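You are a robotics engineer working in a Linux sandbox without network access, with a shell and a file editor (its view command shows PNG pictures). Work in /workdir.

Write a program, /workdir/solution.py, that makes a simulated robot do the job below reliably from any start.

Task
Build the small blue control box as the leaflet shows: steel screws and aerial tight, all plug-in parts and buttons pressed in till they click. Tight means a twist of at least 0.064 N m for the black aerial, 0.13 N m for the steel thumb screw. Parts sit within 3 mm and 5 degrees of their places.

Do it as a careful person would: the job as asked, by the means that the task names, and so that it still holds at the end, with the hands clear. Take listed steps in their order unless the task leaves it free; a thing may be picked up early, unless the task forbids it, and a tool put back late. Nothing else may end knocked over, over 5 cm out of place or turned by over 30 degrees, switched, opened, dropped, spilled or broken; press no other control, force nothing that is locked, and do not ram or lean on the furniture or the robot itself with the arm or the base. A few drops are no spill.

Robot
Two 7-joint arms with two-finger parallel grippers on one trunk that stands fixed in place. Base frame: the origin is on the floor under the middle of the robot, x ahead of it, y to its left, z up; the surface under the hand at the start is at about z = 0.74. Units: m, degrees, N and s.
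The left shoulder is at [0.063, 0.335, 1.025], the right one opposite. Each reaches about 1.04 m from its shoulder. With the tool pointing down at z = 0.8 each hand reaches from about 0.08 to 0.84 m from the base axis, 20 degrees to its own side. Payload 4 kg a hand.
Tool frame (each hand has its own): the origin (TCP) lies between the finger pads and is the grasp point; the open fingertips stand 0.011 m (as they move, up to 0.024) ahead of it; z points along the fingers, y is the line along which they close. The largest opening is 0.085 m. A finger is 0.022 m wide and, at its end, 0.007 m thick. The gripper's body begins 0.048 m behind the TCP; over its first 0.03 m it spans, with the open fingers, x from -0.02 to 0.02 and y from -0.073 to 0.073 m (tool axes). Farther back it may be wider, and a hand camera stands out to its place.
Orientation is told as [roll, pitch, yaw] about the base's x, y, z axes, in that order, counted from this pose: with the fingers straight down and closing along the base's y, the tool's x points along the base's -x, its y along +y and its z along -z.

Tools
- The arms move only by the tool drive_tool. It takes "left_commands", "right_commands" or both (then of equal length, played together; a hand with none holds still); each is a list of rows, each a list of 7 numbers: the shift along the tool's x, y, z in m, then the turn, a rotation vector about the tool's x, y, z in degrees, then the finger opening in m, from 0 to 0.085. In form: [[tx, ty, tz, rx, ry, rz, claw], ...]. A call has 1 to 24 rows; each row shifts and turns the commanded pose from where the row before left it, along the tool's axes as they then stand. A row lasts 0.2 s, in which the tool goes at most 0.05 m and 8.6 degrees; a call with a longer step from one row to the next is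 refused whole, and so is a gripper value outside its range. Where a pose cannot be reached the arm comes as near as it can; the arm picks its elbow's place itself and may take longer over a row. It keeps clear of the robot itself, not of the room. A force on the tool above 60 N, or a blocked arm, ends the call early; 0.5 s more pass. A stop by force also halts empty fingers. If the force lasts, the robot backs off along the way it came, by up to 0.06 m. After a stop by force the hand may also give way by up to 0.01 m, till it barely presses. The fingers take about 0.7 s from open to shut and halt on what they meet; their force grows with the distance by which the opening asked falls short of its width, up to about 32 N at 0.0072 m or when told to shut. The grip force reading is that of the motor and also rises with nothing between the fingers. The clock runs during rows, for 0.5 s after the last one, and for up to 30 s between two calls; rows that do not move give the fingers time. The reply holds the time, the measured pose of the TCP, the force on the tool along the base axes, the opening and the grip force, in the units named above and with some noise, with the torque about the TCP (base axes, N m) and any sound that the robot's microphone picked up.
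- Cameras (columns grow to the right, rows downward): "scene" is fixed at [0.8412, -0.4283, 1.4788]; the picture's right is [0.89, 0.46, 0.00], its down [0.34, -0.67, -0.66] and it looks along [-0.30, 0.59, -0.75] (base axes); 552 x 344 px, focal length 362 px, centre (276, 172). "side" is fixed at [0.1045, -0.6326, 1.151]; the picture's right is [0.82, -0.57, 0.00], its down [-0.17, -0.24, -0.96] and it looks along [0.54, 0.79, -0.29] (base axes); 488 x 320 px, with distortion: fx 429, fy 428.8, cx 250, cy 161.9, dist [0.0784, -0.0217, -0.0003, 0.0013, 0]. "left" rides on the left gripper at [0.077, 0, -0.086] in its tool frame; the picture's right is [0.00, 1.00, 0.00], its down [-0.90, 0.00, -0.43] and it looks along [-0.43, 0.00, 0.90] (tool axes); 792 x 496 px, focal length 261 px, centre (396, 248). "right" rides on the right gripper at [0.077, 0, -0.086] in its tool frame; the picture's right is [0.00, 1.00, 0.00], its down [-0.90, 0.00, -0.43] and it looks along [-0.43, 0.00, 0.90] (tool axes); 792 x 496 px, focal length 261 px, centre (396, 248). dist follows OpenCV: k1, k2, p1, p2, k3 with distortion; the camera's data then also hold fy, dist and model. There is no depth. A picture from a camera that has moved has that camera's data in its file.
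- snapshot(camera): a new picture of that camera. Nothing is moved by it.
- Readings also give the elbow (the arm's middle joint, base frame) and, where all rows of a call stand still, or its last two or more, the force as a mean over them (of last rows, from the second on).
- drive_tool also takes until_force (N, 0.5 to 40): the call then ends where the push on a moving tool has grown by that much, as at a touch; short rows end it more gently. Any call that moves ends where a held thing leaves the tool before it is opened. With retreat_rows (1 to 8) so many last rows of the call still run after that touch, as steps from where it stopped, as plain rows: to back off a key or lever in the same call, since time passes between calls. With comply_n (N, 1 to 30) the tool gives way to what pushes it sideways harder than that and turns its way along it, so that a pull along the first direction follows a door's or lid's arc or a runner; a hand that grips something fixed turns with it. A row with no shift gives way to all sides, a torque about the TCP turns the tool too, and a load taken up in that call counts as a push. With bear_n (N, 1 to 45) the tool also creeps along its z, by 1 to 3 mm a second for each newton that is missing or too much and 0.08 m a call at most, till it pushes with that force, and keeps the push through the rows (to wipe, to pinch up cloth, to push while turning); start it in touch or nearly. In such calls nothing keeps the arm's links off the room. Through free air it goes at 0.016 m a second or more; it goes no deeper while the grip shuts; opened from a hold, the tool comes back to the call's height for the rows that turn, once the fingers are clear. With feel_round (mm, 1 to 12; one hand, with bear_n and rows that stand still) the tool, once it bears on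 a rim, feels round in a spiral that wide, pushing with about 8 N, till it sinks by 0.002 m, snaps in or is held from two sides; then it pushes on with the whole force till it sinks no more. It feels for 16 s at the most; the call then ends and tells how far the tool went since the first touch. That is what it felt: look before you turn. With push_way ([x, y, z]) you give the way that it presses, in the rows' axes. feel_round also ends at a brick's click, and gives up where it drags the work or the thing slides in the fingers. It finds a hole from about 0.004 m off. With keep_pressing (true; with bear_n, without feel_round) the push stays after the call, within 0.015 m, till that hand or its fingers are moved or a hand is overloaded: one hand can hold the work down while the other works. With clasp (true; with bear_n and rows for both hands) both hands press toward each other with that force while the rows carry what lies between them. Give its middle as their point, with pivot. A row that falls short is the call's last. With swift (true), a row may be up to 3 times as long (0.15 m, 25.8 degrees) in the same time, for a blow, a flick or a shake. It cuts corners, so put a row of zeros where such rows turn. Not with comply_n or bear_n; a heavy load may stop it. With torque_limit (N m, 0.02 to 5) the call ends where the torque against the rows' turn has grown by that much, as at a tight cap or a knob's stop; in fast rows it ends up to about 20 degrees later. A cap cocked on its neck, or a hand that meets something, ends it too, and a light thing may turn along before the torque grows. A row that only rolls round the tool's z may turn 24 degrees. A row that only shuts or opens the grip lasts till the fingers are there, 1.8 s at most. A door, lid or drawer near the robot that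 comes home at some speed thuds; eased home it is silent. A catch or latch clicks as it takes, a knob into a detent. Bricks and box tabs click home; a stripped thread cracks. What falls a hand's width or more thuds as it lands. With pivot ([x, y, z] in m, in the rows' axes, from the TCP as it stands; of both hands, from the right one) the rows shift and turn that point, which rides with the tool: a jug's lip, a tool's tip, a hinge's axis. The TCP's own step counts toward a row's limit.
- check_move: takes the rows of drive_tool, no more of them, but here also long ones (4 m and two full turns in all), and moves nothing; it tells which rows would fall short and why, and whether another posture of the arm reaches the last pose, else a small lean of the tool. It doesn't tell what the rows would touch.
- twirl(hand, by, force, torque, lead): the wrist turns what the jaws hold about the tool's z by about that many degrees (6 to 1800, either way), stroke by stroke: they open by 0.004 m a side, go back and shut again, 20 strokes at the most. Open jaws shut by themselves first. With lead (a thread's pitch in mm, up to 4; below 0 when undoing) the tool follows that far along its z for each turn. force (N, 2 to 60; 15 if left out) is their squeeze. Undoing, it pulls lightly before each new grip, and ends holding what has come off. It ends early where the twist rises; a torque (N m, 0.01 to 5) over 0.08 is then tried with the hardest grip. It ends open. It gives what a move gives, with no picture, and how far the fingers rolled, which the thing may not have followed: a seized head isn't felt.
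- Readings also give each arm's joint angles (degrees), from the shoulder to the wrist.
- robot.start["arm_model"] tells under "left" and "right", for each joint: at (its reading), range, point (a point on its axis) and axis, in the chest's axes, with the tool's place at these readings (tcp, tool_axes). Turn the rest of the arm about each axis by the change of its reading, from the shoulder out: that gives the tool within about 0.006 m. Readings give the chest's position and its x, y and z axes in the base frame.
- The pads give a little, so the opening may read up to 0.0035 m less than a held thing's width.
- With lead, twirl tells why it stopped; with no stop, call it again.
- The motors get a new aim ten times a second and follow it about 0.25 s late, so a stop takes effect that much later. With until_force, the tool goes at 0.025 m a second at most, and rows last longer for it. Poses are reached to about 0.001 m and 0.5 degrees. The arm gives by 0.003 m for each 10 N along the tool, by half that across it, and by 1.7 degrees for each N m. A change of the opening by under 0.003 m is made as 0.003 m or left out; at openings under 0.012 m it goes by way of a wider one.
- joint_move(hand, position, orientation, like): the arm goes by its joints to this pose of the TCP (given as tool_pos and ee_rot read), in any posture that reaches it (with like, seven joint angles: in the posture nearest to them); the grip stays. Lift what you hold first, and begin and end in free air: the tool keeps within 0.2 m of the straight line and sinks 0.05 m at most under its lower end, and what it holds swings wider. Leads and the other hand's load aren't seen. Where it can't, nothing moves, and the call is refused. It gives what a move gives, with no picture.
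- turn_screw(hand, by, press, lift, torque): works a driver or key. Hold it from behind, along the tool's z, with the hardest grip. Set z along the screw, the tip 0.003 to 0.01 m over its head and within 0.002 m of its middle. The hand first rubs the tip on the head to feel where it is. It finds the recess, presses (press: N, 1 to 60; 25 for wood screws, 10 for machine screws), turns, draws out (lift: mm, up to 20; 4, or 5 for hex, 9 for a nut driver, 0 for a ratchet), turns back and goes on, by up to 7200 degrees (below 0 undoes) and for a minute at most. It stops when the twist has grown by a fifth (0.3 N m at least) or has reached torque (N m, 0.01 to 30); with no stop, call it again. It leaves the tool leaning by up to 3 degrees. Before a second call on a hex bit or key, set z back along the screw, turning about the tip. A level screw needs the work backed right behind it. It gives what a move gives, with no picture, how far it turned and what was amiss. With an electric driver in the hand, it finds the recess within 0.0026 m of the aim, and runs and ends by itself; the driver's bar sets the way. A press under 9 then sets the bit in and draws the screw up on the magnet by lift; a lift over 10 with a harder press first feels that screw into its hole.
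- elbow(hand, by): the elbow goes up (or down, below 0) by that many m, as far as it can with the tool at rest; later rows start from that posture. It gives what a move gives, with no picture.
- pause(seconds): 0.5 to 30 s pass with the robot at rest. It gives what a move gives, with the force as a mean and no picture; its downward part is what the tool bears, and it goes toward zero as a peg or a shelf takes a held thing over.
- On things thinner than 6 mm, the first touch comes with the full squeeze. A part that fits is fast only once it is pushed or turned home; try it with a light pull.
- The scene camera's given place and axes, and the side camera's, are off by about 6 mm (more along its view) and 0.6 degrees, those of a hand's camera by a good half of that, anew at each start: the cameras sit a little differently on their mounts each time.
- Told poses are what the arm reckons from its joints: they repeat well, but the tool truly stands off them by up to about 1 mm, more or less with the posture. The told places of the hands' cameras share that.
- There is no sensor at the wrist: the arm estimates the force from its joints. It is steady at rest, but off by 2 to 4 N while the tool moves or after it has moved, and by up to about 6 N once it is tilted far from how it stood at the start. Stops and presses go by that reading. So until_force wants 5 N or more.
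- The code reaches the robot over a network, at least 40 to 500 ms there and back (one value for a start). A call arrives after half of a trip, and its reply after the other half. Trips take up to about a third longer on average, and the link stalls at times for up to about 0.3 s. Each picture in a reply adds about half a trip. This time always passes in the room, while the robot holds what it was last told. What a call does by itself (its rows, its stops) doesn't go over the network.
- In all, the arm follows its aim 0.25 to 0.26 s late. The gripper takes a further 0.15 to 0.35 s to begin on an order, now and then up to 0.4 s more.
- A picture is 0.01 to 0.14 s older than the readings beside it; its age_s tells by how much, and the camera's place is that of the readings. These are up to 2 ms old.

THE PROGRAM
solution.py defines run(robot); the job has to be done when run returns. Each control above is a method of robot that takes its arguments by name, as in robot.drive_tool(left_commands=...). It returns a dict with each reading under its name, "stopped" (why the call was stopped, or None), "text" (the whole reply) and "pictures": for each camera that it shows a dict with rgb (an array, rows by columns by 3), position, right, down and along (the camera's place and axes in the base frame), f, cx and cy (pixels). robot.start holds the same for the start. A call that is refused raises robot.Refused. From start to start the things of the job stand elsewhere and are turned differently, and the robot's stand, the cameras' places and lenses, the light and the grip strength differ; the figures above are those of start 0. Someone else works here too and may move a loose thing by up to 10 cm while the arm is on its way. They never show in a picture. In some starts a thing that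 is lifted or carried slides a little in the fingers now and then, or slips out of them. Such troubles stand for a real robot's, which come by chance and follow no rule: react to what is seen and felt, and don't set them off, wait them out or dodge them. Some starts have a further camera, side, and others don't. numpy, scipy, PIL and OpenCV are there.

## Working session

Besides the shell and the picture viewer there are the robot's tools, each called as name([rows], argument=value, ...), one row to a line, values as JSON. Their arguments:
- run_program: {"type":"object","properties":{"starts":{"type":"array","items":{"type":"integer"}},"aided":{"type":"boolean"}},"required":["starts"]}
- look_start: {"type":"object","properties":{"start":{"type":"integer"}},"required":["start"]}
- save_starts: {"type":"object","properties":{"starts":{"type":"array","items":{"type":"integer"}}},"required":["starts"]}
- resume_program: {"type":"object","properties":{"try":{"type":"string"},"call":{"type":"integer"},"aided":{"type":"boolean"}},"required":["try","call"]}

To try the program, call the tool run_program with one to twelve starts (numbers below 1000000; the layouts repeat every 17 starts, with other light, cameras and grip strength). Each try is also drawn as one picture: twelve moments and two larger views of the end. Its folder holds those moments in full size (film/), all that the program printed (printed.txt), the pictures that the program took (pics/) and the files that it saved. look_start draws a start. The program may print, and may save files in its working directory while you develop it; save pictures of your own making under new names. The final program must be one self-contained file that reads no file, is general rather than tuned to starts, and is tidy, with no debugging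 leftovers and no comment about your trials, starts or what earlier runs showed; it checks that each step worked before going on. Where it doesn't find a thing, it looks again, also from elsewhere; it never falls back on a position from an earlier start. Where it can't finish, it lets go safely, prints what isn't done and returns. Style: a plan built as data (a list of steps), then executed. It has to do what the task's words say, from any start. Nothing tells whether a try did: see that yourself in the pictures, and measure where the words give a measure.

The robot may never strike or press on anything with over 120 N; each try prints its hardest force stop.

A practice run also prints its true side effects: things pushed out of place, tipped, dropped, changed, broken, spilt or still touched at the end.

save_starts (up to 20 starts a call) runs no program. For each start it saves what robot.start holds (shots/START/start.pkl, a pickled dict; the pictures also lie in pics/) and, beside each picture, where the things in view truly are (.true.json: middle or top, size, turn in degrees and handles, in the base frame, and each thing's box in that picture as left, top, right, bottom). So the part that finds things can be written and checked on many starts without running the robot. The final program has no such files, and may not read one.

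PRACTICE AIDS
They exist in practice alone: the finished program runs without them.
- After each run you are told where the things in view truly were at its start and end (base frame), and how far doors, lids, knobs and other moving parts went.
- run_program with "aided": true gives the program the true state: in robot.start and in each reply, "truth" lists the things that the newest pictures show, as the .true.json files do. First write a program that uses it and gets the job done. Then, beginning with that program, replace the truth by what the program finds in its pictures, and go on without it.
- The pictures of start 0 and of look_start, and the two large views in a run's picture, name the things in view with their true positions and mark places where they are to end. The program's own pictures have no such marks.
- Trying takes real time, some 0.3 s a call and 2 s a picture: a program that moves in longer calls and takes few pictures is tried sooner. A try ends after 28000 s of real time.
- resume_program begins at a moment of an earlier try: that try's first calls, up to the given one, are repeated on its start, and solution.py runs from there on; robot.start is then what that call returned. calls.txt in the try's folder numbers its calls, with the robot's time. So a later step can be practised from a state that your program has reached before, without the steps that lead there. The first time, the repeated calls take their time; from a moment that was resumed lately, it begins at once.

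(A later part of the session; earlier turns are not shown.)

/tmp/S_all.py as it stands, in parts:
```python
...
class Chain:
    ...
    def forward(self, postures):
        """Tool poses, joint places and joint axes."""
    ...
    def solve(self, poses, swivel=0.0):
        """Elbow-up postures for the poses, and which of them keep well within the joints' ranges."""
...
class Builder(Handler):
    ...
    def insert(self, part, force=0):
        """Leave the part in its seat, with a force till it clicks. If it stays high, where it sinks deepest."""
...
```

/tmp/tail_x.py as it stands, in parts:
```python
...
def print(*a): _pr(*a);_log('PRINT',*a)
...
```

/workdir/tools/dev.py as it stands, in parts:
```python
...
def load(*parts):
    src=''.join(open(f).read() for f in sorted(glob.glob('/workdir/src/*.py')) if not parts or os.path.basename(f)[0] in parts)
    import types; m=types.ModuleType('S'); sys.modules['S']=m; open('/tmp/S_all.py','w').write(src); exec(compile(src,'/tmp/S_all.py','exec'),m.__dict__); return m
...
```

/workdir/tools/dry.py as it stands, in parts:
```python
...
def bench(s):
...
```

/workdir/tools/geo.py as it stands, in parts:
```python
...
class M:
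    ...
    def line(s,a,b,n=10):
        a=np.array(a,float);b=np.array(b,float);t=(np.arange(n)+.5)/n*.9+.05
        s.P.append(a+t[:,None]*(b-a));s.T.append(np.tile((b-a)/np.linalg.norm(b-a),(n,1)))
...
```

run_program(starts=[19,23], aided=true)

```text
start 19: the program ran to its end; ended at 1201 s after 249 calls; force stops 0; side effects: none; picture: runs/035_start19/film.png
truly, at the start (base frame, m): blue control box middle [0.674, 0.165, 0.762], turned -94.0 degrees; circuit board middle [0.513, 0.162, 0.75], turned -65.0 degrees; blue box lid middle [0.711, -0.026, 0.756], turned -80.0 degrees; orange relay middle [0.523, 0.263, 0.753], turned -112.0 degrees; radio card middle [0.733, 0.379, 0.759], turned -101.0 degrees; battery pack middle [0.794, 0.165, 0.754], turned -26.0 degrees; steel thumb screw middle [0.582, 0.471, 0.752], turned -127.0 degrees; steel thumb screw middle [0.554, 0.388, 0.752], turned -83.0 degrees; marker tile middle [0.609, -0.123, 0.747], turned -133.0 degrees; green run button middle [0.555, -0.013, 0.747], turned 30.0 degrees; white home button middle [0.786, 0.221, 0.747], turned 98.0 degrees; black grip button middle [0.767, -0.165, 0.747], turned -34.0 degrees; red stop mushroom middle [0.475, -0.127, 0.754], turned -11.0 degrees; black aerial middle [0.759, 0.29, 0.791], turned -101.0 degrees; board rest middle [0.58, 0.325, 0.746], turned -90.0 degrees; brass pinion middle [0.575, -0.245, 0.75], turned -90.0 degrees
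truly, at the end (base frame, m): blue control box middle [0.674, 0.165, 0.762], turned -94.0 degrees; circuit board middle [0.513, 0.162, 0.75], turned -65.0 degrees; blue box lid middle [0.711, -0.026, 0.756], turned -80.0 degrees; orange relay middle [0.523, 0.263, 0.753], turned -112.0 degrees; radio card middle [0.733, 0.379, 0.759], turned -101.0 degrees; battery pack middle [0.794, 0.165, 0.754], turned -26.0 degrees; steel thumb screw middle [0.554, 0.388, 0.752], turned -83.0 degrees; marker tile middle [0.609, -0.123, 0.747], turned -133.0 degrees; green run button middle [0.555, -0.013, 0.747], turned 30.0 degrees; white home button middle [0.786, 0.221, 0.747], turned 98.0 degrees; black grip button middle [0.767, -0.165, 0.747], turned -34.0 degrees; red stop mushroom middle [0.475, -0.127, 0.754], turned -11.0 degrees; black aerial middle [0.759, 0.29, 0.791], turned -101.0 degrees; marker plate middle [0.545, -0.402, 0.774], turned -90.0 degrees; marker plate holder middle [0.545, -0.402, 0.747], turned -90.0 degrees; gripper motor middle [0.575, -0.32, 0.764], turned -82.0 degrees
130 1

start 23: the program ran to its end; ended at 1548 s after 532 calls; force stops 0; side effects: none; picture: runs/035_start23/film.png
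truly, at the start (base frame, m): blue control box middle [0.402, 0.055, 0.762], turned -92.0 degrees; circuit board middle [0.465, 0.357, 0.75], turned -91.0 degrees; blue box lid middle [0.598, -0.229, 0.756], turned 1.0 degrees; orange relay middle [0.546, -0.044, 0.753], turned -79.0 degrees; radio card middle [0.673, 0.293, 0.759], turned -93.0 degrees; battery pack middle [0.591, 0.065, 0.754], turned -23.0 degrees; steel thumb screw middle [0.512, 0.155, 0.752], turned -95.0 degrees; steel thumb screw middle [0.462, 0.257, 0.752], turned 145.0 degrees; marker tile middle [0.601, 0.24, 0.747], turned 176.0 degrees; green run button middle [0.38, -0.197, 0.747], turned -139.0 degrees; white home button middle [0.441, -0.105, 0.747], turned 42.0 degrees; black grip button middle [0.575, -0.139, 0.747], turned 157.0 degrees; red stop mushroom middle [0.708, -0.039, 0.754], turned 158.0 degrees; black aerial middle [0.71, 0.208, 0.791], turned -93.0 degrees; brass pinion middle [0.525, -0.345, 0.75], turned -90.0 degrees; toothed jaw middle [0.601, -0.357, 0.773], turned -85.0 degrees
truly, at the end (base frame, m): blue control box middle [0.402, 0.055, 0.762], turned -92.0 degrees; circuit board middle [0.465, 0.357, 0.75], turned -91.0 degrees; blue box lid middle [0.598, -0.229, 0.756], turned 1.0 degrees; orange relay middle [0.546, -0.044, 0.753], turned -79.0 degrees; radio card middle [0.673, 0.293, 0.759], turned -93.0 degrees; battery pack middle [0.591, 0.065, 0.754], turned -23.0 degrees; steel thumb screw middle [0.512, 0.155, 0.752], turned -95.0 degrees; steel thumb screw middle [0.462, 0.257, 0.752], turned 145.0 degrees; marker tile middle [0.601, 0.24, 0.747], turned 176.0 degrees; green run button middle [0.38, -0.197, 0.747], turned -139.0 degrees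; white home button middle [0.441, -0.105, 0.747], turned 42.0 degrees; black grip button middle [0.575, -0.139, 0.747], turned 157.0 degrees; red stop mushroom middle [0.708, -0.039, 0.754], turned 158.0 degrees; black aerial middle [0.71, 0.208, 0.791], turned -93.0 degrees; gripper motor middle [0.525, -0.42, 0.764], turned -82.0 degrees; brass pinion middle [0.525, -0.345, 0.75], turned -90.0 degrees
130 6
```

```bash
cd /workdir; cat > /tmp/r2.py <<'EOF'
import sys; sys.path.insert(0,'/workdir/tools')
from dry import *
rows=[]
for s in (19,23):
    b=bench(s);rec=pickle.load(open(f'/workdir/runs/035_start{s}/rec.pkl','rb'));prev=1
    for r in rec:
        if isinstance(r[1],str): 
            q,_=b.arms[r[0]].chain.solve([r[2]]);print('noway',r[0],r[2][:3,3].round(),r[2][:3,2].round(2),q.round());continue
        side,q0,q1,qo,ok,qe,dt=r;c=b.arms[side].chain;o=b.arms['right' if side=='left' else 'left'].chain
        Q=np.linspace(q0,q1,30);T,J,_=c.forward(Q);P=T[:,:3,3];dev=np.linalg.norm(P-np.linspace(P[0],P[-1],30),axis=1).max();sink=min(P[0,2],P[-1,2])-P[:,2].min()
        To,Jo,_=o.forward(qo[None]);line=lambda J,T:np.concatenate([np.linspace(a,b_,12,axis=1) for a,b_ in[(J[:,1],J[:,3]),(J[:,3],J[:,5]),(J[:,5],T[:,:3,3])]],1)
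        A,B=line(J,T),line(Jo,To)[0];D=np.linalg.norm(A[:,:,None]-B,axis=-1).min((1,2))
        trunk=A[:,12:,0][np.abs(A[:,12:,1])<250].min(initial=999)
        rows.append((ok,dev,sink,D.min(),D[-1],trunk,np.abs(qe-q1).max() if ok else 0,np.abs(q1-q0).max(),dt,side=='left',prev));prev=ok
R_=np.array(rows);np.set_printoptions(suppress=True,linewidth=150)
ok=R_[:,0]==1;print(ok.sum(),(~ok).sum());print('ok: max dev',np.sort(R_[ok,1])[-6:].round(),'sink',np.sort(R_[ok,2])[-6:].round(),'D',np.sort(R_[ok,3])[:8].round(),'Dend',np.sort(R_[ok,4])[:8].round(),'trunk',np.sort(R_[ok,5])[:6].round(),'qerr',np.sort(R_[ok,6])[-12:].round())
bad=R_[~ok];print('dev>195',(bad[:,1]>195).sum(),'sink>45',(bad[:,2]>45).sum(),'D<150',(bad[:,3]<150).sum())
rest=bad[(bad[:,1]<195)&(bad[:,2]<45)&(bad[:,3]>150)];print(len(rest));print(rest[rest[:,10]==1].round()[:40])
EOF
python3 /tmp/r2.py
```

```text
noway right [593. 246. 865.] [ 0.63 -0.13 -0.77] [[ 61.  70.   0.  31.  41.  70. -85.]]
noway right [363.  67. 868.] [ 0.42 -0.64 -0.64] [[74. 59.  0. 65. 36. 93. 39.]]
noway right [428. 209. 859.] [ 0.64  0.07 -0.77] [[72. 48.  0. 84. 56. 45. 74.]]
noway right [461. 208. 856.] [ 0.63 -0.14 -0.77] [[  70.   56.    0.   66.   46.   62. -107.]]
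noway right [449. 228. 876.] [ 0.64 -0.07 -0.77] [[  72.   54.    0.   66.   47.   60. -103.]]
noway right [392.  80. 863.] [ 0.31 -0.56 -0.77] [[68. 57.  0. 61. 30. 89. 43.]]
noway right [376.   9. 874.] [ 0.54 -0.55 -0.64] [[73. 49.  0. 88. 43. 77. 38.]]
560 165
ok: max dev [220. 220. 225. 251. 293. 348.] sink [ 98.  99. 106. 106. 107. 110.] D [ 78.  78.  88.  90.  98.  98.  99. 100.] Dend [ 78.  88.  99. 100. 100. 100. 106. 107.] trunk [136. 136. 139. 140. 143. 143.] qerr [ 5.  5.  5.  5.  5.  5.  6.  6.  7.  7.  9. 12.]
dev>195 0 sink>45 0 D<150 165
0
[]
```

```bash
cd /workdir; cat >> /tmp/r2.py <<'EOF'
f=bad[bad[:,10]==1];print('first refusals D',f[:,3].round(),'Dend',f[:,4].round(),'left',f[:,9]);print('all bad D max',np.sort(bad[:,3])[-10:].round(),'Dend',np.sort(bad[:,4])[-10:].round())
print('ok with D<150',(R_[ok,3]<150).sum(), 'time',R_[ok&(R_[:,3]<150),8].round())
EOF
python3 /tmp/r2.py | tail -8; grep -c REFUSED runs/034_start*/log.txt; sed -n '/^\[1224 /,/^\[1262 /p' runs/034_start17/log.txt | cut -c1-100 | uniq -f2 -c;  sed -n '/^\[2447 /,/^\[2470 /p' runs/034_start17/log.txt | cut -c1-100 | uniq -f2 -c
```

```text
  44.  44.  40.  65.  42.  65.  41.  66.  40.  39.  66.  40.  40.  65.  40.  40.  40.  40.  40.  40.  40.  40.  60.  68.  83.  68.  60.  68.  59.
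  68.  83.  58.  68. 107.  83.  67.  83.  83. 107.  82. 106. 107. 107. 106. 119. 108.  92. 108. 119. 119. 108. 119. 119. 119.  92.  92.] left [0. 0. 0. 0. 0. 0. 0. 0. 0. 0. 0. 0. 0. 0. 0. 0. 0. 0. 0. 0. 0. 0. 0. 0. 0. 0. 0. 0. 0. 0. 0. 0. 0. 0. 0. 0. 0. 0. 0. 0. 0. 0. 0. 0. 0. 0. 0. 0. 0.
 0. 0. 0. 0. 0. 0. 0. 0. 0. 0. 0. 0. 0. 0. 0. 0. 0. 0. 0. 0. 0. 0. 0. 0. 0. 0. 0. 0. 0. 0. 0. 0. 0. 0. 0. 0. 0. 0. 0. 0. 0. 0. 0. 0. 0. 0. 0. 0. 0.
 0. 0. 0. 0. 0. 0. 0. 0. 0. 0. 0. 0. 0. 0. 0. 0. 0. 0. 0. 0. 0. 0. 0. 0. 0. 0. 0. 0. 0. 0. 0. 0. 0. 0. 0. 0. 0. 0. 0. 0. 0. 0. 0. 0. 0.]
all bad D max [120. 120. 127. 127. 128. 128. 133. 133. 133. 133.] Dend [133. 133. 133. 133. 133. 133. 133. 133. 133. 133.]
ok with D<150 90 time [10.  6. 16. 12.  2.  2.  2.  2.  2.  3.  3.  1.  2.  4.  2.  2.  2.  3.  2.  2.  2.  2.  3.  9.  7.  6.  1.  2.  5.  9.  2.  2.  2.  2.  1.  2.  2.
  1.  2.  2.  2.  1.  2.  2.  2.  1.  2.  2.  2.  2.  2.  2.  4. 11. 13.  2.  2.  2.  2.  2.  2.  2.  2.  2.  2.  2.  2.  2.  2.  2.  2.  2.  2.  2.
  5.  2.  1.  2.  2.  1.  2.  1.  3.  1.  2.  2. 13.  9.  8.  9.]
runs/034_start17/log.txt:208
runs/034_start19/log.txt:181
runs/034_start23/log.txt:2
runs/034_start29/log.txt:0
      1 [1224 3063]   near (598 176 753) 0.39 ('(533 171 748)', 'tilt 62', 'err(-1.2 0.5 9.0 0.0) tilt 63')
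      1 [1224 3063]  take second screw left w 18 lean 50 at (533 171 748) cost 25.8
      1 [1227 3099]   measure second screw 0.49 err(-0.3 -0.1 9.0 0.0) tilt 63
      1 [1234 3109]   gap 17.8 force 22
     24 [1234 3109] REFUSED joint_move it found no way there; nothing moved
      1 [1257 3140] TROUBLE in travel the left arm has no clear way score 0.49
      1 [1260 3152]   load (-0.1 0.8 0.1) (0.3 -0.0 0.2) gap 17.8 0.40 err(-0.2 -1.4 3.0 0.0) tilt 6
      1 [1260 3152]   measure lid 0.62 err(-0.3 0.2 0.0 -0.4) tilt 0
      1 [1264 3157]   load (-0.1 0.8 0.1) (0.3 -0.0 0.2) gap 17.8 0.36 err(0.0 -1.2 3.8 0.0) tilt 5
      1 [1264 3157]   measure lid 0.53 err(1.4 -0.4 0.0 -1.1) tilt 0
      1 [1266 3161]     drive_tool {'until_force': 6} z 826.6 gap 17.8 F (0.2 4.1 0.2) | stopped in row 6: 
      1 [1267 3163]     drive_tool {'until_force': 6} z 826.5 gap 17.8 F (-0.1 2.6 1.0) | stopped in row 5: 
      1 [1267 3163]   tried (0.0 0.0) height 12.1 clicked False
      1 [1270 3164]   load (-0.1 0.8 0.1) (0.3 -0.0 0.2) gap 17.8 0.39 err(-0.4 -0.8 3.7 0.0) tilt 6
      1 [1270 3164]   measure lid 0.54 err(1.0 -0.3 0.0 -1.0) tilt 0
      1 [1272 3168]     drive_tool {'until_force': 6} z 826.7 gap 17.8 F (1.1 3.8 0.5) | stopped in row 7: 
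      1 [1273 3170]     drive_tool {'until_force': 6} z 826.7 gap 17.8 F (0.7 4.0 0.6) | stopped in row 5: 
      1 [1273 3170]   tried (0.0 0.0) height 12.3 clicked False
      1 [1276 3172]   load (-0.1 0.8 0.1) (0.3 -0.0 0.2) gap 17.8 0.38 err(0.4 -0.5 3.5 0.0) tilt 6
      1 [1276 3172]   measure lid 0.55 err(0.9 -0.2 0.0 -1.3) tilt 0
      1 [1278 3176]     drive_tool {'until_force': 6} z 826.7 gap 17.8 F (0.8 3.5 -0.1) | stopped in row 7: 
      1 [1279 3177]     drive_tool {'until_force': 6} z 826.8 gap 17.8 F (0.7 3.7 -0.1) | stopped in row 5: 
      1 [1279 3177]   tried (1.3 0.0) height 12.4 clicked False
      1 [1282 3179]   load (-0.1 0.9 -1.1) (0.3 -0.0 0.2) gap 17.8 0.38 err(0.1 -1.4 2.2 0.0) tilt 6
      1 [1282 3179]   measure lid 0.54 err(0.8 -0.4 0.0 -1.2) tilt 0
      1 [1284 3184]     drive_tool {'until_force': 6} z 823.1 gap 17.5 F (-0.2 3.3 -1.2) | stopped in row 13
      1 [1285 3186]     drive_tool {'until_force': 6} z 823.1 gap 17.5 F (-0.1 3.4 -1.3) | stopped in row 5:
      1 [1285 3186]   tried (-1.3 0.0) height 7.4 clicked False
      1 [1288 3188]   load (-0.1 0.9 -6.0) (0.3 -0.0 0.2) gap 17.5 0.28 err(1.1 -1.7 -2.1 0.0) tilt 2
      1 [1288 3188]   measure lid 0.54 err(1.9 -0.2 0.0 -0.9) tilt 0
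      1 [1290 3192]     drive_tool {'until_force': 6} z 828.5 gap 17.5 F (0.4 2.2 0.4) | stopped in row 11: 
      1 [1291 3194]     drive_tool {'until_force': 6} z 828.6 gap 17.5 F (-0.4 2.4 -1.6) | stopped in row 5:
      1 [1291 3194]   tried (0.7 1.1) height 8.0 clicked False
      1 [1294 3196]   load (-0.1 0.9 -14.3) (0.3 -0.0 0.2) gap 17.5 0.25 err(1.1 -1.4 -9.8 0.0) tilt 2
      1 [1294 3196]   measure lid 0.53 err(1.0 -0.4 0.0 -1.0) tilt 0
      1 [1296 3202]   tried (-0.7 -1.1) height -0.9 clicked False
      1 [1296 3202]   let go, height -5.4
      1 [1301 3207]   thread left at err(2.4 0.1 -0.5 0.0) tilt 0
      1 [1301 3207] STEP tile
      1 [1301 3207]  take tile left w 26.0 lean 10 at (737 83 748) cost 8.2
      1 [1305 3216]   measure tile 0.87 err(-1.3 0.1 0.0 -0.0) tilt 0
      1 [1312 3225]   gap 25.9 force 22
      1 [1313 3227] INJECT tile u 0.82 at (654 41 856)
      1 [1317 3233] TROUBLE in insert the tile slipped out of the fingers score 0.87
      1 [1317 3233] PRINT tile: the tile slipped out of the fingers
      1 [1358 3284] stock: missing ['tile']
      1 [1358 3284]  hunt tile
      1 [1371 3333]   near (634 31 748) 0.33 ('(691 37 753)', 'tilt 90', 'err(-1.2 0.5 0.0 -1.3) tilt 90')
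      1 [1371 3333]  take tile left w 15.0 lean 90 at (691 37 753) cost 12.3
      1 [1374 3377]   measure tile 0.75 err(-1.4 0.4 0.0 -1.4) tilt 90
      1 [1381 3387]   gap 15.0 force 21
      1 [1381 3387]   put at (446 68 758) tilt 90
      1 [1386 3394]   load (0.3 -0.0 -0.1) (0.0 0.3 -0.0) gap 15.0 0.39 err(0.2 0.5 0.2 0.4) tilt 90
      1 [1388 3400]   let go, height -0.8
      1 [1390 3403]  hunt tile
      1 [1403 3443]   near (440 72 758) 0.48 ('(440 72 753)', 'tilt 90', 'err(0.1 1.1 0.0 -0.1) tilt 90')
      1 [1403 3443]  take tile right w 26.0 lean 50 at (440 72 753) cost 19.9
     24 [1404 3478] REFUSED joint_move it found no way there; nothing moved
      1 [1448 3528] TROUBLE in travel the right arm has no clear way score 0.39
      1 [1448 3528] PRINT tile: the right arm has no clear way
      1 [1488 3576] stock: missing ['tile', 'first screw']
      1 [1488 3576]  hunt tile
      1 [1501 3624]   near (440 72 753) 0.47 ('(440 72 753)', 'tilt 90', 'err(0.1 0.9 0.0 0.2) tilt 90')
      1 [1501 3624]  take tile right w 26.0 lean 50 at (440 72 753) cost 23.8
     24 [1502 3661] REFUSED joint_move it found no way there; nothing moved
      1 [1546 3711] TROUBLE in travel the right arm has no clear way score 0.31
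      1 [1546 3711] PRINT tile: the right arm has no clear way
      1 [1586 3760] stock: missing ['tile', 'first screw']
      1 [1586 3760]  hunt tile
      1 [1599 3809]   near (440 72 753) 0.47 ('(440 72 753)', 'tilt 90', 'err(0.1 0.8 0.0 -0.2) tilt 90')
      1 [1599 3809]  take tile right w 26.0 lean 50 at (440 72 753) cost 27.1
     24 [1600 3845] REFUSED joint_move it found no way there; nothing moved
      1 [1644 3896] TROUBLE in travel the right arm has no clear way score 0.40
      1 [1644 3896] PRINT tile: the right arm has no clear way
      1 [1684 3944] stock: missing ['tile', 'first screw']
      1 [1684 3944]  hunt tile
      1 [1697 3990]   near (440 72 753) 0.47 ('(440 72 753)', 'tilt 90', 'err(0.2 1.0 0.0 -0.0) tilt 90')
      1 [1697 3990]  take tile right w 26.0 lean 50 at (440 72 753) cost 26.7
     24 [1698 4017] REFUSED joint_move it found no way there; nothing moved
      1 [1742 4068] TROUBLE in travel the right arm has no clear way score 0.37
      1 [1742 4068] PRINT tile: the right arm has no clear way
      1 [1782 4116] stock: missing ['tile', 'first screw']
      1 [1782 4116]  hunt tile
      1 [1795 4165]   near (440 72 753) 0.48 ('(440 72 753)', 'tilt 90', 'err(0.1 1.0 0.0 -0.1) tilt 90')
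      1 [1795 4165]  take tile right w 26.0 lean 40 at (440 72 753) cost 27.5
     24 [1796 4196] REFUSED joint_move it found no way there; nothing moved
      1 [1823 4232] TROUBLE in travel the right arm has no clear way score 0.30
      1 [1823 4232] PRINT tile: the right arm has no clear way
      1 [1863 4284] stock: missing ['tile', 'first screw']
      1 [1863 4284]  hunt tile
      1 [1876 4332]   near (440 72 753) 0.48 ('(440 72 753)', 'tilt 90', 'err(0.2 0.8 0.0 0.1) tilt 90')
      1 [1876 4332]  take tile right w 26.0 lean 40 at (440 72 753) cost 27.1
     24 [1877 4363] REFUSED joint_move it found no way there; nothing moved
      1 [1904 4399] TROUBLE in travel the right arm has no clear way score 0.42
      1 [1904 4399] PRINT tile: the right arm has no clear way
      1 [1944 4451] stock: missing ['tile', 'first screw']
      1 [1944 4451]  hunt tile
      1 [1957 4497]   near (440 72 753) 0.48 ('(440 72 753)', 'tilt 90', 'err(0.1 1.0 0.0 0.3) tilt 90')
      1 [1957 4497]  take tile right w 26.0 lean 50 at (440 72 753) cost 23.8
     24 [1958 4527] REFUSED joint_move it found no way there; nothing moved
      1 [2002 4578] TROUBLE in travel the right arm has no clear way score 0.34
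      1 [2002 4578] PRINT tile: the right arm has no clear way
      1 [2002 4578] PRINT GAVE UP tile
      1 [2004 4579] STEP green button
      1 [2004 4579]  take green button right w 22 lean 0 at (515 -65 748) cost 3.8
      1 [2008 4586]   measure green button 0.64 err(-0.2 0.1 0.0 0.0) tilt 0
      1 [2015 4596]   gap 22.0 force 22
      1 [2018 4600]   load (-0.2 -0.3 -0.0) (0.0 0.0 -0.0) gap 22.0 0.61 err(-0.3 -0.8 -0.1 0.0) tilt 0
      1 [2018 4600]   measure lid 0.79 err(0.2 -0.1 0.0 0.0) tilt 0
      1 [2022 4604]   load (-0.2 -0.3 -0.0) (0.0 0.0 -0.0) gap 22.0 0.59 err(-1.1 -0.6 0.0 0.0) tilt 0
      1 [2022 4604]   measure lid 0.71 err(0.3 -0.1 0.0 0.0) tilt 0
      1 [2025 4611]     drive_tool {'bear_n': 16} z 819.4 gap 22.0 F (-5.9 -4.1 15.0) | heard: snap
      1 [2025 4611]   tried (0.0 0.0) height -0.4 clicked True
      1 [2025 4611]   let go, height -0.4
      1 [2027 4615] STEP white button
      1 [2027 4615]  take white button right w 22 lean 0 at (694 -22 748) cost 4.6
      1 [2031 4619]   measure white button 0.89 err(-0.4 -0.1 0.0 0.0) tilt 0
      1 [2038 4630]   gap 21.7 force 22
      1 [2039 4631] INJECT white button u 0.47 at (654 0 860)
      1 [2043 4637] TROUBLE in insert the white button slipped out of the fingers score 0.89
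      1 [2043 4637] PRINT white button: the white button slipped out of the fingers
      1 [2084 4688] stock: missing ['tile', 'white button', 'first screw']
      1 [2084 4688]  hunt white button
      1 [2097 4734]   near (622 18 748) 0.60 ('(644 8 795)', 'tilt 0', 'err(-0.7 0.8 -0.3 0.0) tilt 0')
      1 [2097 4734]  take white button left w 22 lean 0 at (644 8 795) cost 6.1
      1 [2100 4749]   measure white button 0.89 err(-0.5 1.0 -0.3 0.0) tilt 0
      1 [2107 4759]   gap 22.0 force 22
      1 [2110 4762]   load (-0.2 -0.2 -1.7) (0.0 -0.0 0.0) gap 22.0 0.47 err(-0.2 1.1 -1.8 0.0) tilt 0
      1 [2110 4762]   measure lid 0.72 err(0.2 0.2 0.0 -0.4) tilt 0
      1 [2114 4766]   load (-0.2 -0.2 -1.7) (0.0 -0.0 0.0) gap 22.0 0.43 err(-0.6 0.7 -1.7 0.0) tilt 0
      1 [2114 4766]   measure lid 0.72 err(0.3 -0.1 0.0 -0.4) tilt 0
      1 [2117 4773]     drive_tool {'bear_n': 16} z 819.4 gap 22.0 F (-4.5 4.4 16.1) | heard: snap
      1 [2117 4773]   tried (0.0 0.0) height -2.1 clicked True
      1 [2117 4773]   let go, height -2.1
      1 [2119 4776] STEP black button
      1 [2119 4776]  take black button left w 22 lean 0 at (458 173 748) cost 3.7
      1 [2123 4782]   measure black button 0.72 err(-1.0 1.1 0.0 0.0) tilt 0
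      1 [2130 4792]   gap 21.7 force 22
      1 [2131 4794] INJECT black button u 0.76 at (532 62 859)
      1 [2135 4800] TROUBLE in insert the black button slipped out of the fingers score 0.72
      1 [2135 4800] PRINT black button: the black button slipped out of the fingers
      1 [2176 4847] stock: missing ['tile', 'first screw']
      1 [2176 4847]  hunt black button
      1 [2189 4892]   near (552 31 748) 0.47 ('(519 59 752)', 'tilt 96', 'err(0.5 1.2 4.0 0.0) tilt 87')
      1 [2189 4892]  take black button right w 22 lean 40 at (519 59 752) cost 38.1
      1 [2193 4923]   measure black button 0.59 err(-0.5 -0.4 4.0 0.0) tilt 87
      1 [2200 4933]   gap 22.0 force 22
      1 [2204 4945]   load (-0.0 0.6 -0.2) (0.1 0.0 -0.0) gap 22.0 0.66 err(-0.1 -1.0 1.7 0.0) tilt 177
      1 [2204 4945]   measure lid 0.73 err(0.6 1.3 0.0 0.3) tilt 0
      1 [2208 4949]   load (-0.0 0.6 -0.2) (0.1 0.0 -0.0) gap 22.0 0.67 err(0.0 -0.8 2.2 0.0) tilt 177
      1 [2208 4949]   measure lid 0.63 err(0.5 2.0 0.0 0.5) tilt 0
      1 [2210 4953]     drive_tool {'until_force': 6} z 824.6 gap 22.0 F (0.5 2.3 0.9) | stopped in row 7: 
      1 [2211 4955]     drive_tool {'until_force': 6} z 824.5 gap 22.0 F (0.4 0.0 0.6) | stopped in row 5: 
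      1 [2212 4956]     drive_tool {'bear_n': 16} z 822.9 gap 21.7 F (-0.8 0.4 14.2) | 
      1 [2212 4956]   tried (0.0 0.0) height 7.4 clicked False
      1 [2215 4958]   load (-0.0 0.6 -0.2) (0.1 0.0 -0.0) gap 21.7 0.52 err(0.4 0.3 0.9 0.0) tilt 177
      1 [2215 4958]   measure lid 0.62 err(1.5 2.1 0.0 -0.1) tilt 0
      1 [2217 4962]     drive_tool {'until_force': 6} z 821.5 gap 21.7 F (-0.5 3.3 1.9) | stopped in row 8: 
      1 [2218 4964]     drive_tool {'until_force': 6} z 821.7 gap 21.7 F (0.1 1.5 0.4) | stopped in row 4: 
      1 [2219 4965]     drive_tool {'bear_n': 16} z 820.7 gap 21.7 F (0.0 -0.2 15.8) | 
      1 [2219 4965]   tried (0.0 0.0) height 5.2 clicked False
      1 [2222 4967]   load (-0.0 0.6 -0.2) (0.1 0.0 -0.0) gap 21.7 0.29 err(-0.1 0.3 -1.4 0.0) tilt 177
      1 [2222 4967]   measure lid 0.57 err(-1.2 2.4 0.0 0.0) tilt 0
      1 [2224 4971]     drive_tool {'until_force': 6} z 821.5 gap 21.7 F (0.1 1.8 1.2) | stopped in row 6: 
      1 [2225 4973]     drive_tool {'until_force': 6} z 821.8 gap 21.7 F (0.7 0.4 1.5) | stopped in row 6: 
      1 [2226 4974]     drive_tool {'bear_n': 16} z 820.8 gap 21.7 F (-2.0 -0.7 15.9) | 
      1 [2226 4974]   tried (1.3 0.0) height 5.3 clicked False
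      1 [2229 4977]   load (-0.0 0.6 -0.2) (0.1 0.0 -0.0) gap 21.7 0.23 err(-0.0 0.3 -1.5 0.0) tilt 177
      1 [2229 4977]   measure lid 0.63 err(1.0 2.3 0.0 -0.3) tilt 0
      1 [2231 4980]     drive_tool {'until_force': 6} z 821.3 gap 21.7 F (0.1 0.6 1.3) | stopped in row 6: 
      1 [2232 4982]     drive_tool {'until_force': 6} z 821.6 gap 21.7 F (1.1 0.8 0.0) | stopped in row 6: 
      1 [2233 4984]     drive_tool {'bear_n': 16} z 820.4 gap 21.7 F (-3.4 -0.6 16.2) | 
      1 [2233 4984]   tried (-1.3 0.0) height 4.9 clicked False
      1 [2236 4986]   load (-0.2 0.7 -11.1) (0.1 0.0 -0.0) gap 21.7 0.32 err(0.2 -0.5 -12.9 0.0) tilt 176
      1 [2236 4986]   measure lid 0.58 err(1.6 2.2 0.0 0.1) tilt 0
      1 [2238 4990]     drive_tool {'until_force': 6} z 821.2 gap 21.7 F (-0.1 0.7 -0.9) | stopped in row 11
      1 [2240 4993]     drive_tool {'bear_n': 16} z 819.8 gap 21.7 F (-2.3 0.2 14.4) | 
      1 [2240 4993]   tried (0.7 1.1) height -6.6 clicked False
      1 [2240 4993]   let go, height -7.3
      1 [2242 4996]   push home
      1 [2246 5006] TROUBLE in measure the black button is not where it was score 0.22
      1 [2246 5006] PRINT black button: the black button is not where it was
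      1 [2287 5054] stock: missing ['tile', 'black button', 'first screw']
      1 [2287 5054]  hunt black button
      1 [2300 5101]   near (571 7 800) 0.42 ('(589 36 798)', 'tilt 16', 'err(-0.1 1.0 1.1 0.0) tilt 17')
      1 [2300 5101]  take black button left w 22 lean 0 at (589 36 798) cost 12.1
      1 [2303 5136]   measure black button 0.72 err(0.2 1.3 1.1 0.0) tilt 17
      1 [2310 5147]   gap 22.0 force 22
      1 [2313 5150]   load (-0.5 0.2 -1.6) (0.0 -0.0 0.1) gap 22.0 0.48 err(-1.0 0.9 -1.2 0.0) tilt 3
      1 [2313 5150]   measure lid 0.69 err(0.3 0.6 0.0 -0.3) tilt 0
      1 [2317 5154]   load (-0.5 0.2 -1.6) (0.0 -0.0 0.1) gap 22.0 0.50 err(-1.1 1.0 -1.0 0.0) tilt 3
      1 [2317 5154]   measure lid 0.63 err(-0.0 0.5 0.0 -0.3) tilt 0
      1 [2320 5161]     drive_tool {'bear_n': 16} z 826.1 gap 22.0 F (-2.1 3.4 16.1) | heard: snap
      1 [2320 5161]   tried (0.0 0.0) height -1.8 clicked True
      1 [2320 5161]   let go, height -1.8
      1 [2322 5164] STEP mushroom
      1 [2322 5164]  take mushroom left w 38 lean 0 at (494 17 752) cost 2.7
      1 [2326 5169]   measure mushroom 0.62 err(-0.7 1.0 0.0 0.0) tilt 0
      1 [2333 5180]   gap 37.1 force 22
      1 [2336 5184]   load (0.1 -0.4 -0.0) (-0.0 -0.0 -0.0) gap 37.1 0.44 err(-0.7 -0.5 0.2 0.0) tilt 0
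      1 [2336 5184]   measure lid 0.74 err(-0.1 0.3 0.0 0.0) tilt 0
      1 [2340 5188]   load (0.1 -0.4 -0.0) (-0.0 -0.0 -0.0) gap 37.1 0.44 err(-0.3 0.2 0.5 0.0) tilt 0
      1 [2340 5188]   measure lid 0.68 err(-0.0 0.5 0.0 -0.0) tilt 0
      1 [2343 5195]     drive_tool {'bear_n': 16} z 838.8 gap 37.1 F (-3.9 4.1 15.4) | heard: snap
      1 [2343 5195]   tried (0.0 0.0) height 0.3 clicked True
      1 [2343 5195]   let go, height 0.3
      1 [2345 5198] STEP aerial
      1 [2345 5198]  take aerial left w 15 lean 0 at (728 200 792) cost 3.9
      1 [2349 5203]   measure aerial 0.72 err(-0.5 0.5 0.0 0.0) tilt 0
      1 [2356 5214]   gap 14.7 force 22
      1 [2357 5216] INJECT aerial u 0.25 at (721 192 889)
      1 [2358 5218]     drive_tool {} z 883.0 gap 19.6 F (0.4 0.9 -1.7) | heard: thud
      1 [2361 5222] TROUBLE in insert the aerial slipped out of the fingers score 0.72
      1 [2361 5222] PRINT aerial: the aerial slipped out of the fingers
      1 [2402 5272] stock: missing ['aerial', 'tile', 'first screw']
      1 [2402 5272]  hunt aerial
      1 [2415 5320]   near (698 173 778) 0.84 ('(704 123 746)', 'tilt 93', 'err(-0.9 1.0 5.0 0.0) tilt 93')
      1 [2415 5320]  take aerial left w 15 lean 100 at (704 123 746) cost 7.6
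      1 [2418 5352]   measure aerial 0.74 err(-0.9 1.6 5.0 0.0) tilt 93
      1 [2425 5362]   gap 14.0 force 21
      1 [2425 5362]   put at (490 12 752) tilt 90
      1 [2430 5371]   load (0.0 -0.3 0.8) (-1.2 0.0 0.1) gap 14.0 0.72 err(-0.0 0.7 2.5 0.0) tilt 90
      1 [2432 5376]   let go, height -1.5
      1 [2434 5379]  hunt aerial
      1 [2447 5416]   near (452 12 752) 0.89 ('(452 12 747)', 'tilt 92', 'err(-0.3 0.6 5.0 0.0) tilt 93')
      1 [2447 5416]  take aerial left w 15 lean 50 at (452 12 747) cost 19.0
      1 [2450 5432]   measure aerial 0.73 err(0.3 -0.3 5.0 0.0) tilt 93
      1 [2457 5443]   gap 13.6 force 22
      4 [2457 5443] TROUBLE in travel the left arm has no clear way score 0.73
      1 [2457 5443] PRINT aerial: the left arm has no clear way
      1 [2458 5451]   set aside
      1 [2458 5451]   put at (476 60 740) tilt 0
     12 [2458 5451] REFUSED joint_move it found no way there; nothing moved
      1 [2472 5486]   load (-0.0 -0.5 -0.8) (-0.3 -0.0 0.0) gap 13.6 0.50 err(-0.1 -0.3 1.0 0.0) tilt 0
      1 [2474 5491]   let go, height 0.7
      1 [2517 5546] stock: missing ['tile', 'first screw']
      1 [2517 5546]  hunt aerial
      1 [2530 5592]   near (476 60 778) 0.87 ('(476 61 778)', 'tilt 0', 'err(-0.3 1.1 0.0 0.0) tilt 0')
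      1 [2530 5592]  take aerial left w 15 lean 0 at (476 61 778) cost 3.8
      1 [2533 5620]   measure aerial 0.74 err(-0.6 1.1 0.0 0.0) tilt 0
      1 [2540 5631]   gap 14.7 force 22
      1 [2545 5636]   load (0.2 0.2 -0.0) (0.0 0.0 0.0) gap 14.7 0.60 err(-0.2 0.3 -0.2 0.0) tilt 0
      1 [2545 5636]   measure lid 0.71 err(-1.0 0.8 0.0 -0.1) tilt 0
      1 [2549 5641]   load (0.2 0.2 -0.0) (0.0 0.0 0.0) gap 14.7 0.60 err(0.2 0.3 0.6 0.0) tilt 0
      1 [2549 5641]   measure lid 0.69 err(-0.9 1.1 0.0 -0.2) tilt 0
      1 [2551 5646]     drive_tool {'until_force': 6} z 826.3 gap 14.7 F (1.0 0.8 -0.3) | stopped in row 13:
      1 [2552 5647]     drive_tool {'until_force': 6} z 826.3 gap 14.7 F (1.3 0.5 -0.2) | stopped in row 5: 
      1 [2552 5647]   tried (0.0 0.0) height 3.2 clicked False
      1 [2552 5647]   let go, height 0.2
      1 [2557 5653]   thread left at err(-0.7 1.3 0.0 0.0) tilt 0
      1 [2561 5660] END real 5207 cpu 1215
      1 [2447 5416]   near (452 12 752) 0.89 ('(452 12 747)', 'tilt 92', 'err(-0.3 0.6 5.0 0.0) tilt 93')
      1 [2447 5416]  take aerial left w 15 lean 50 at (452 12 747) cost 19.0
      1 [2450 5432]   measure aerial 0.73 err(0.3 -0.3 5.0 0.0) tilt 93
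      1 [2457 5443]   gap 13.6 force 22
      4 [2457 5443] TROUBLE in travel the left arm has no clear way score 0.73
      1 [2457 5443] PRINT aerial: the left arm has no clear way
      1 [2458 5451]   set aside
      1 [2458 5451]   put at (476 60 740) tilt 0
     12 [2458 5451] REFUSED joint_move it found no way there; nothing moved
      1 [2472 5486]   load (-0.0 -0.5 -0.8) (-0.3 -0.0 0.0) gap 13.6 0.50 err(-0.1 -0.3 1.0 0.0) tilt 0
      1 [2474 5491]   let go, height 0.7
      1 [2517 5546] stock: missing ['tile', 'first screw']
      1 [2517 5546]  hunt aerial
      1 [2530 5592]   near (476 60 778) 0.87 ('(476 61 778)', 'tilt 0', 'err(-0.3 1.1 0.0 0.0) tilt 0')
      1 [2530 5592]  take aerial left w 15 lean 0 at (476 61 778) cost 3.8
      1 [2533 5620]   measure aerial 0.74 err(-0.6 1.1 0.0 0.0) tilt 0
      1 [2540 5631]   gap 14.7 force 22
      1 [2545 5636]   load (0.2 0.2 -0.0) (0.0 0.0 0.0) gap 14.7 0.60 err(-0.2 0.3 -0.2 0.0) tilt 0
      1 [2545 5636]   measure lid 0.71 err(-1.0 0.8 0.0 -0.1) tilt 0
      1 [2549 5641]   load (0.2 0.2 -0.0) (0.0 0.0 0.0) gap 14.7 0.60 err(0.2 0.3 0.6 0.0) tilt 0
      1 [2549 5641]   measure lid 0.69 err(-0.9 1.1 0.0 -0.2) tilt 0
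      1 [2551 5646]     drive_tool {'until_force': 6} z 826.3 gap 14.7 F (1.0 0.8 -0.3) | stopped in row 13:
      1 [2552 5647]     drive_tool {'until_force': 6} z 826.3 gap 14.7 F (1.3 0.5 -0.2) | stopped in row 5: 
      1 [2552 5647]   tried (0.0 0.0) height 3.2 clicked False
      1 [2552 5647]   let go, height 0.2
      1 [2557 5653]   thread left at err(-0.7 1.3 0.0 0.0) tilt 0
      1 [2561 5660] END real 5207 cpu 1215
```

```bash
cd /workdir && ls && wc -l src/*.py && python3 tools/build.py tools/tail_log.py && wc -l solution.py && cat tools/build.py tools/ed.py tools/lg.sh
```

```text
__pycache__
data
lib.py
phys.py
pics
runs
shots
solution.py
src
start0
tools
view
   94 src/a_base.py
  185 src/b_shapes.py
   48 src/c_hand.py
  206 src/d_view.py
  147 src/e_fit.py
   93 src/e_tumble.py
   45 src/f_room.py
   90 src/g_parts.py
   62 src/k_kin.py
  116 src/l_arm.py
  211 src/m_bench.py
  184 src/n_plan.py
  303 src/p_job.py
   29 src/z_main.py
 1813 total
1897 lines
1897 solution.py
import glob,sys
src=''.join(open(f).read() for f in sorted(glob.glob('/workdir/src/*.py')))
if len(sys.argv)>1: src+='\n'+open(sys.argv[1]).read()
open('/workdir/solution.py','w').write(src); compile(src,'solution.py','exec'); print(src.count('\n'),'lines')
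import os
def sub(f,a,b):
    f='/workdir/'+f if os.path.exists('/workdir/'+f) else f'/workdir/src/{f}.py'
    s=open(f).read(); assert s.count(a)==1,(f,s.count(a),a); open(f,'w').write(s.replace(a,b))
#!/bin/bash
# lg.sh run from to
sed -n "/STEP $2/,/STEP $3/p" /workdir/runs/$1/log.txt | grep -v -e '  measure .* err' -e '  load' -e until_force -e PRINT -e ' hunt ' -e '  gap ' -e 'let go' -e 'stock: missing \[\]' -e "stock: missing \['rest'\]" | sed -e "s/'//g" -e 's/TROUBLE in /!/' -e 's/^\[\([0-9]*\) [0-9]*\] */\1 /' | uniq -f1 | cut -c1-${4:-130}
```

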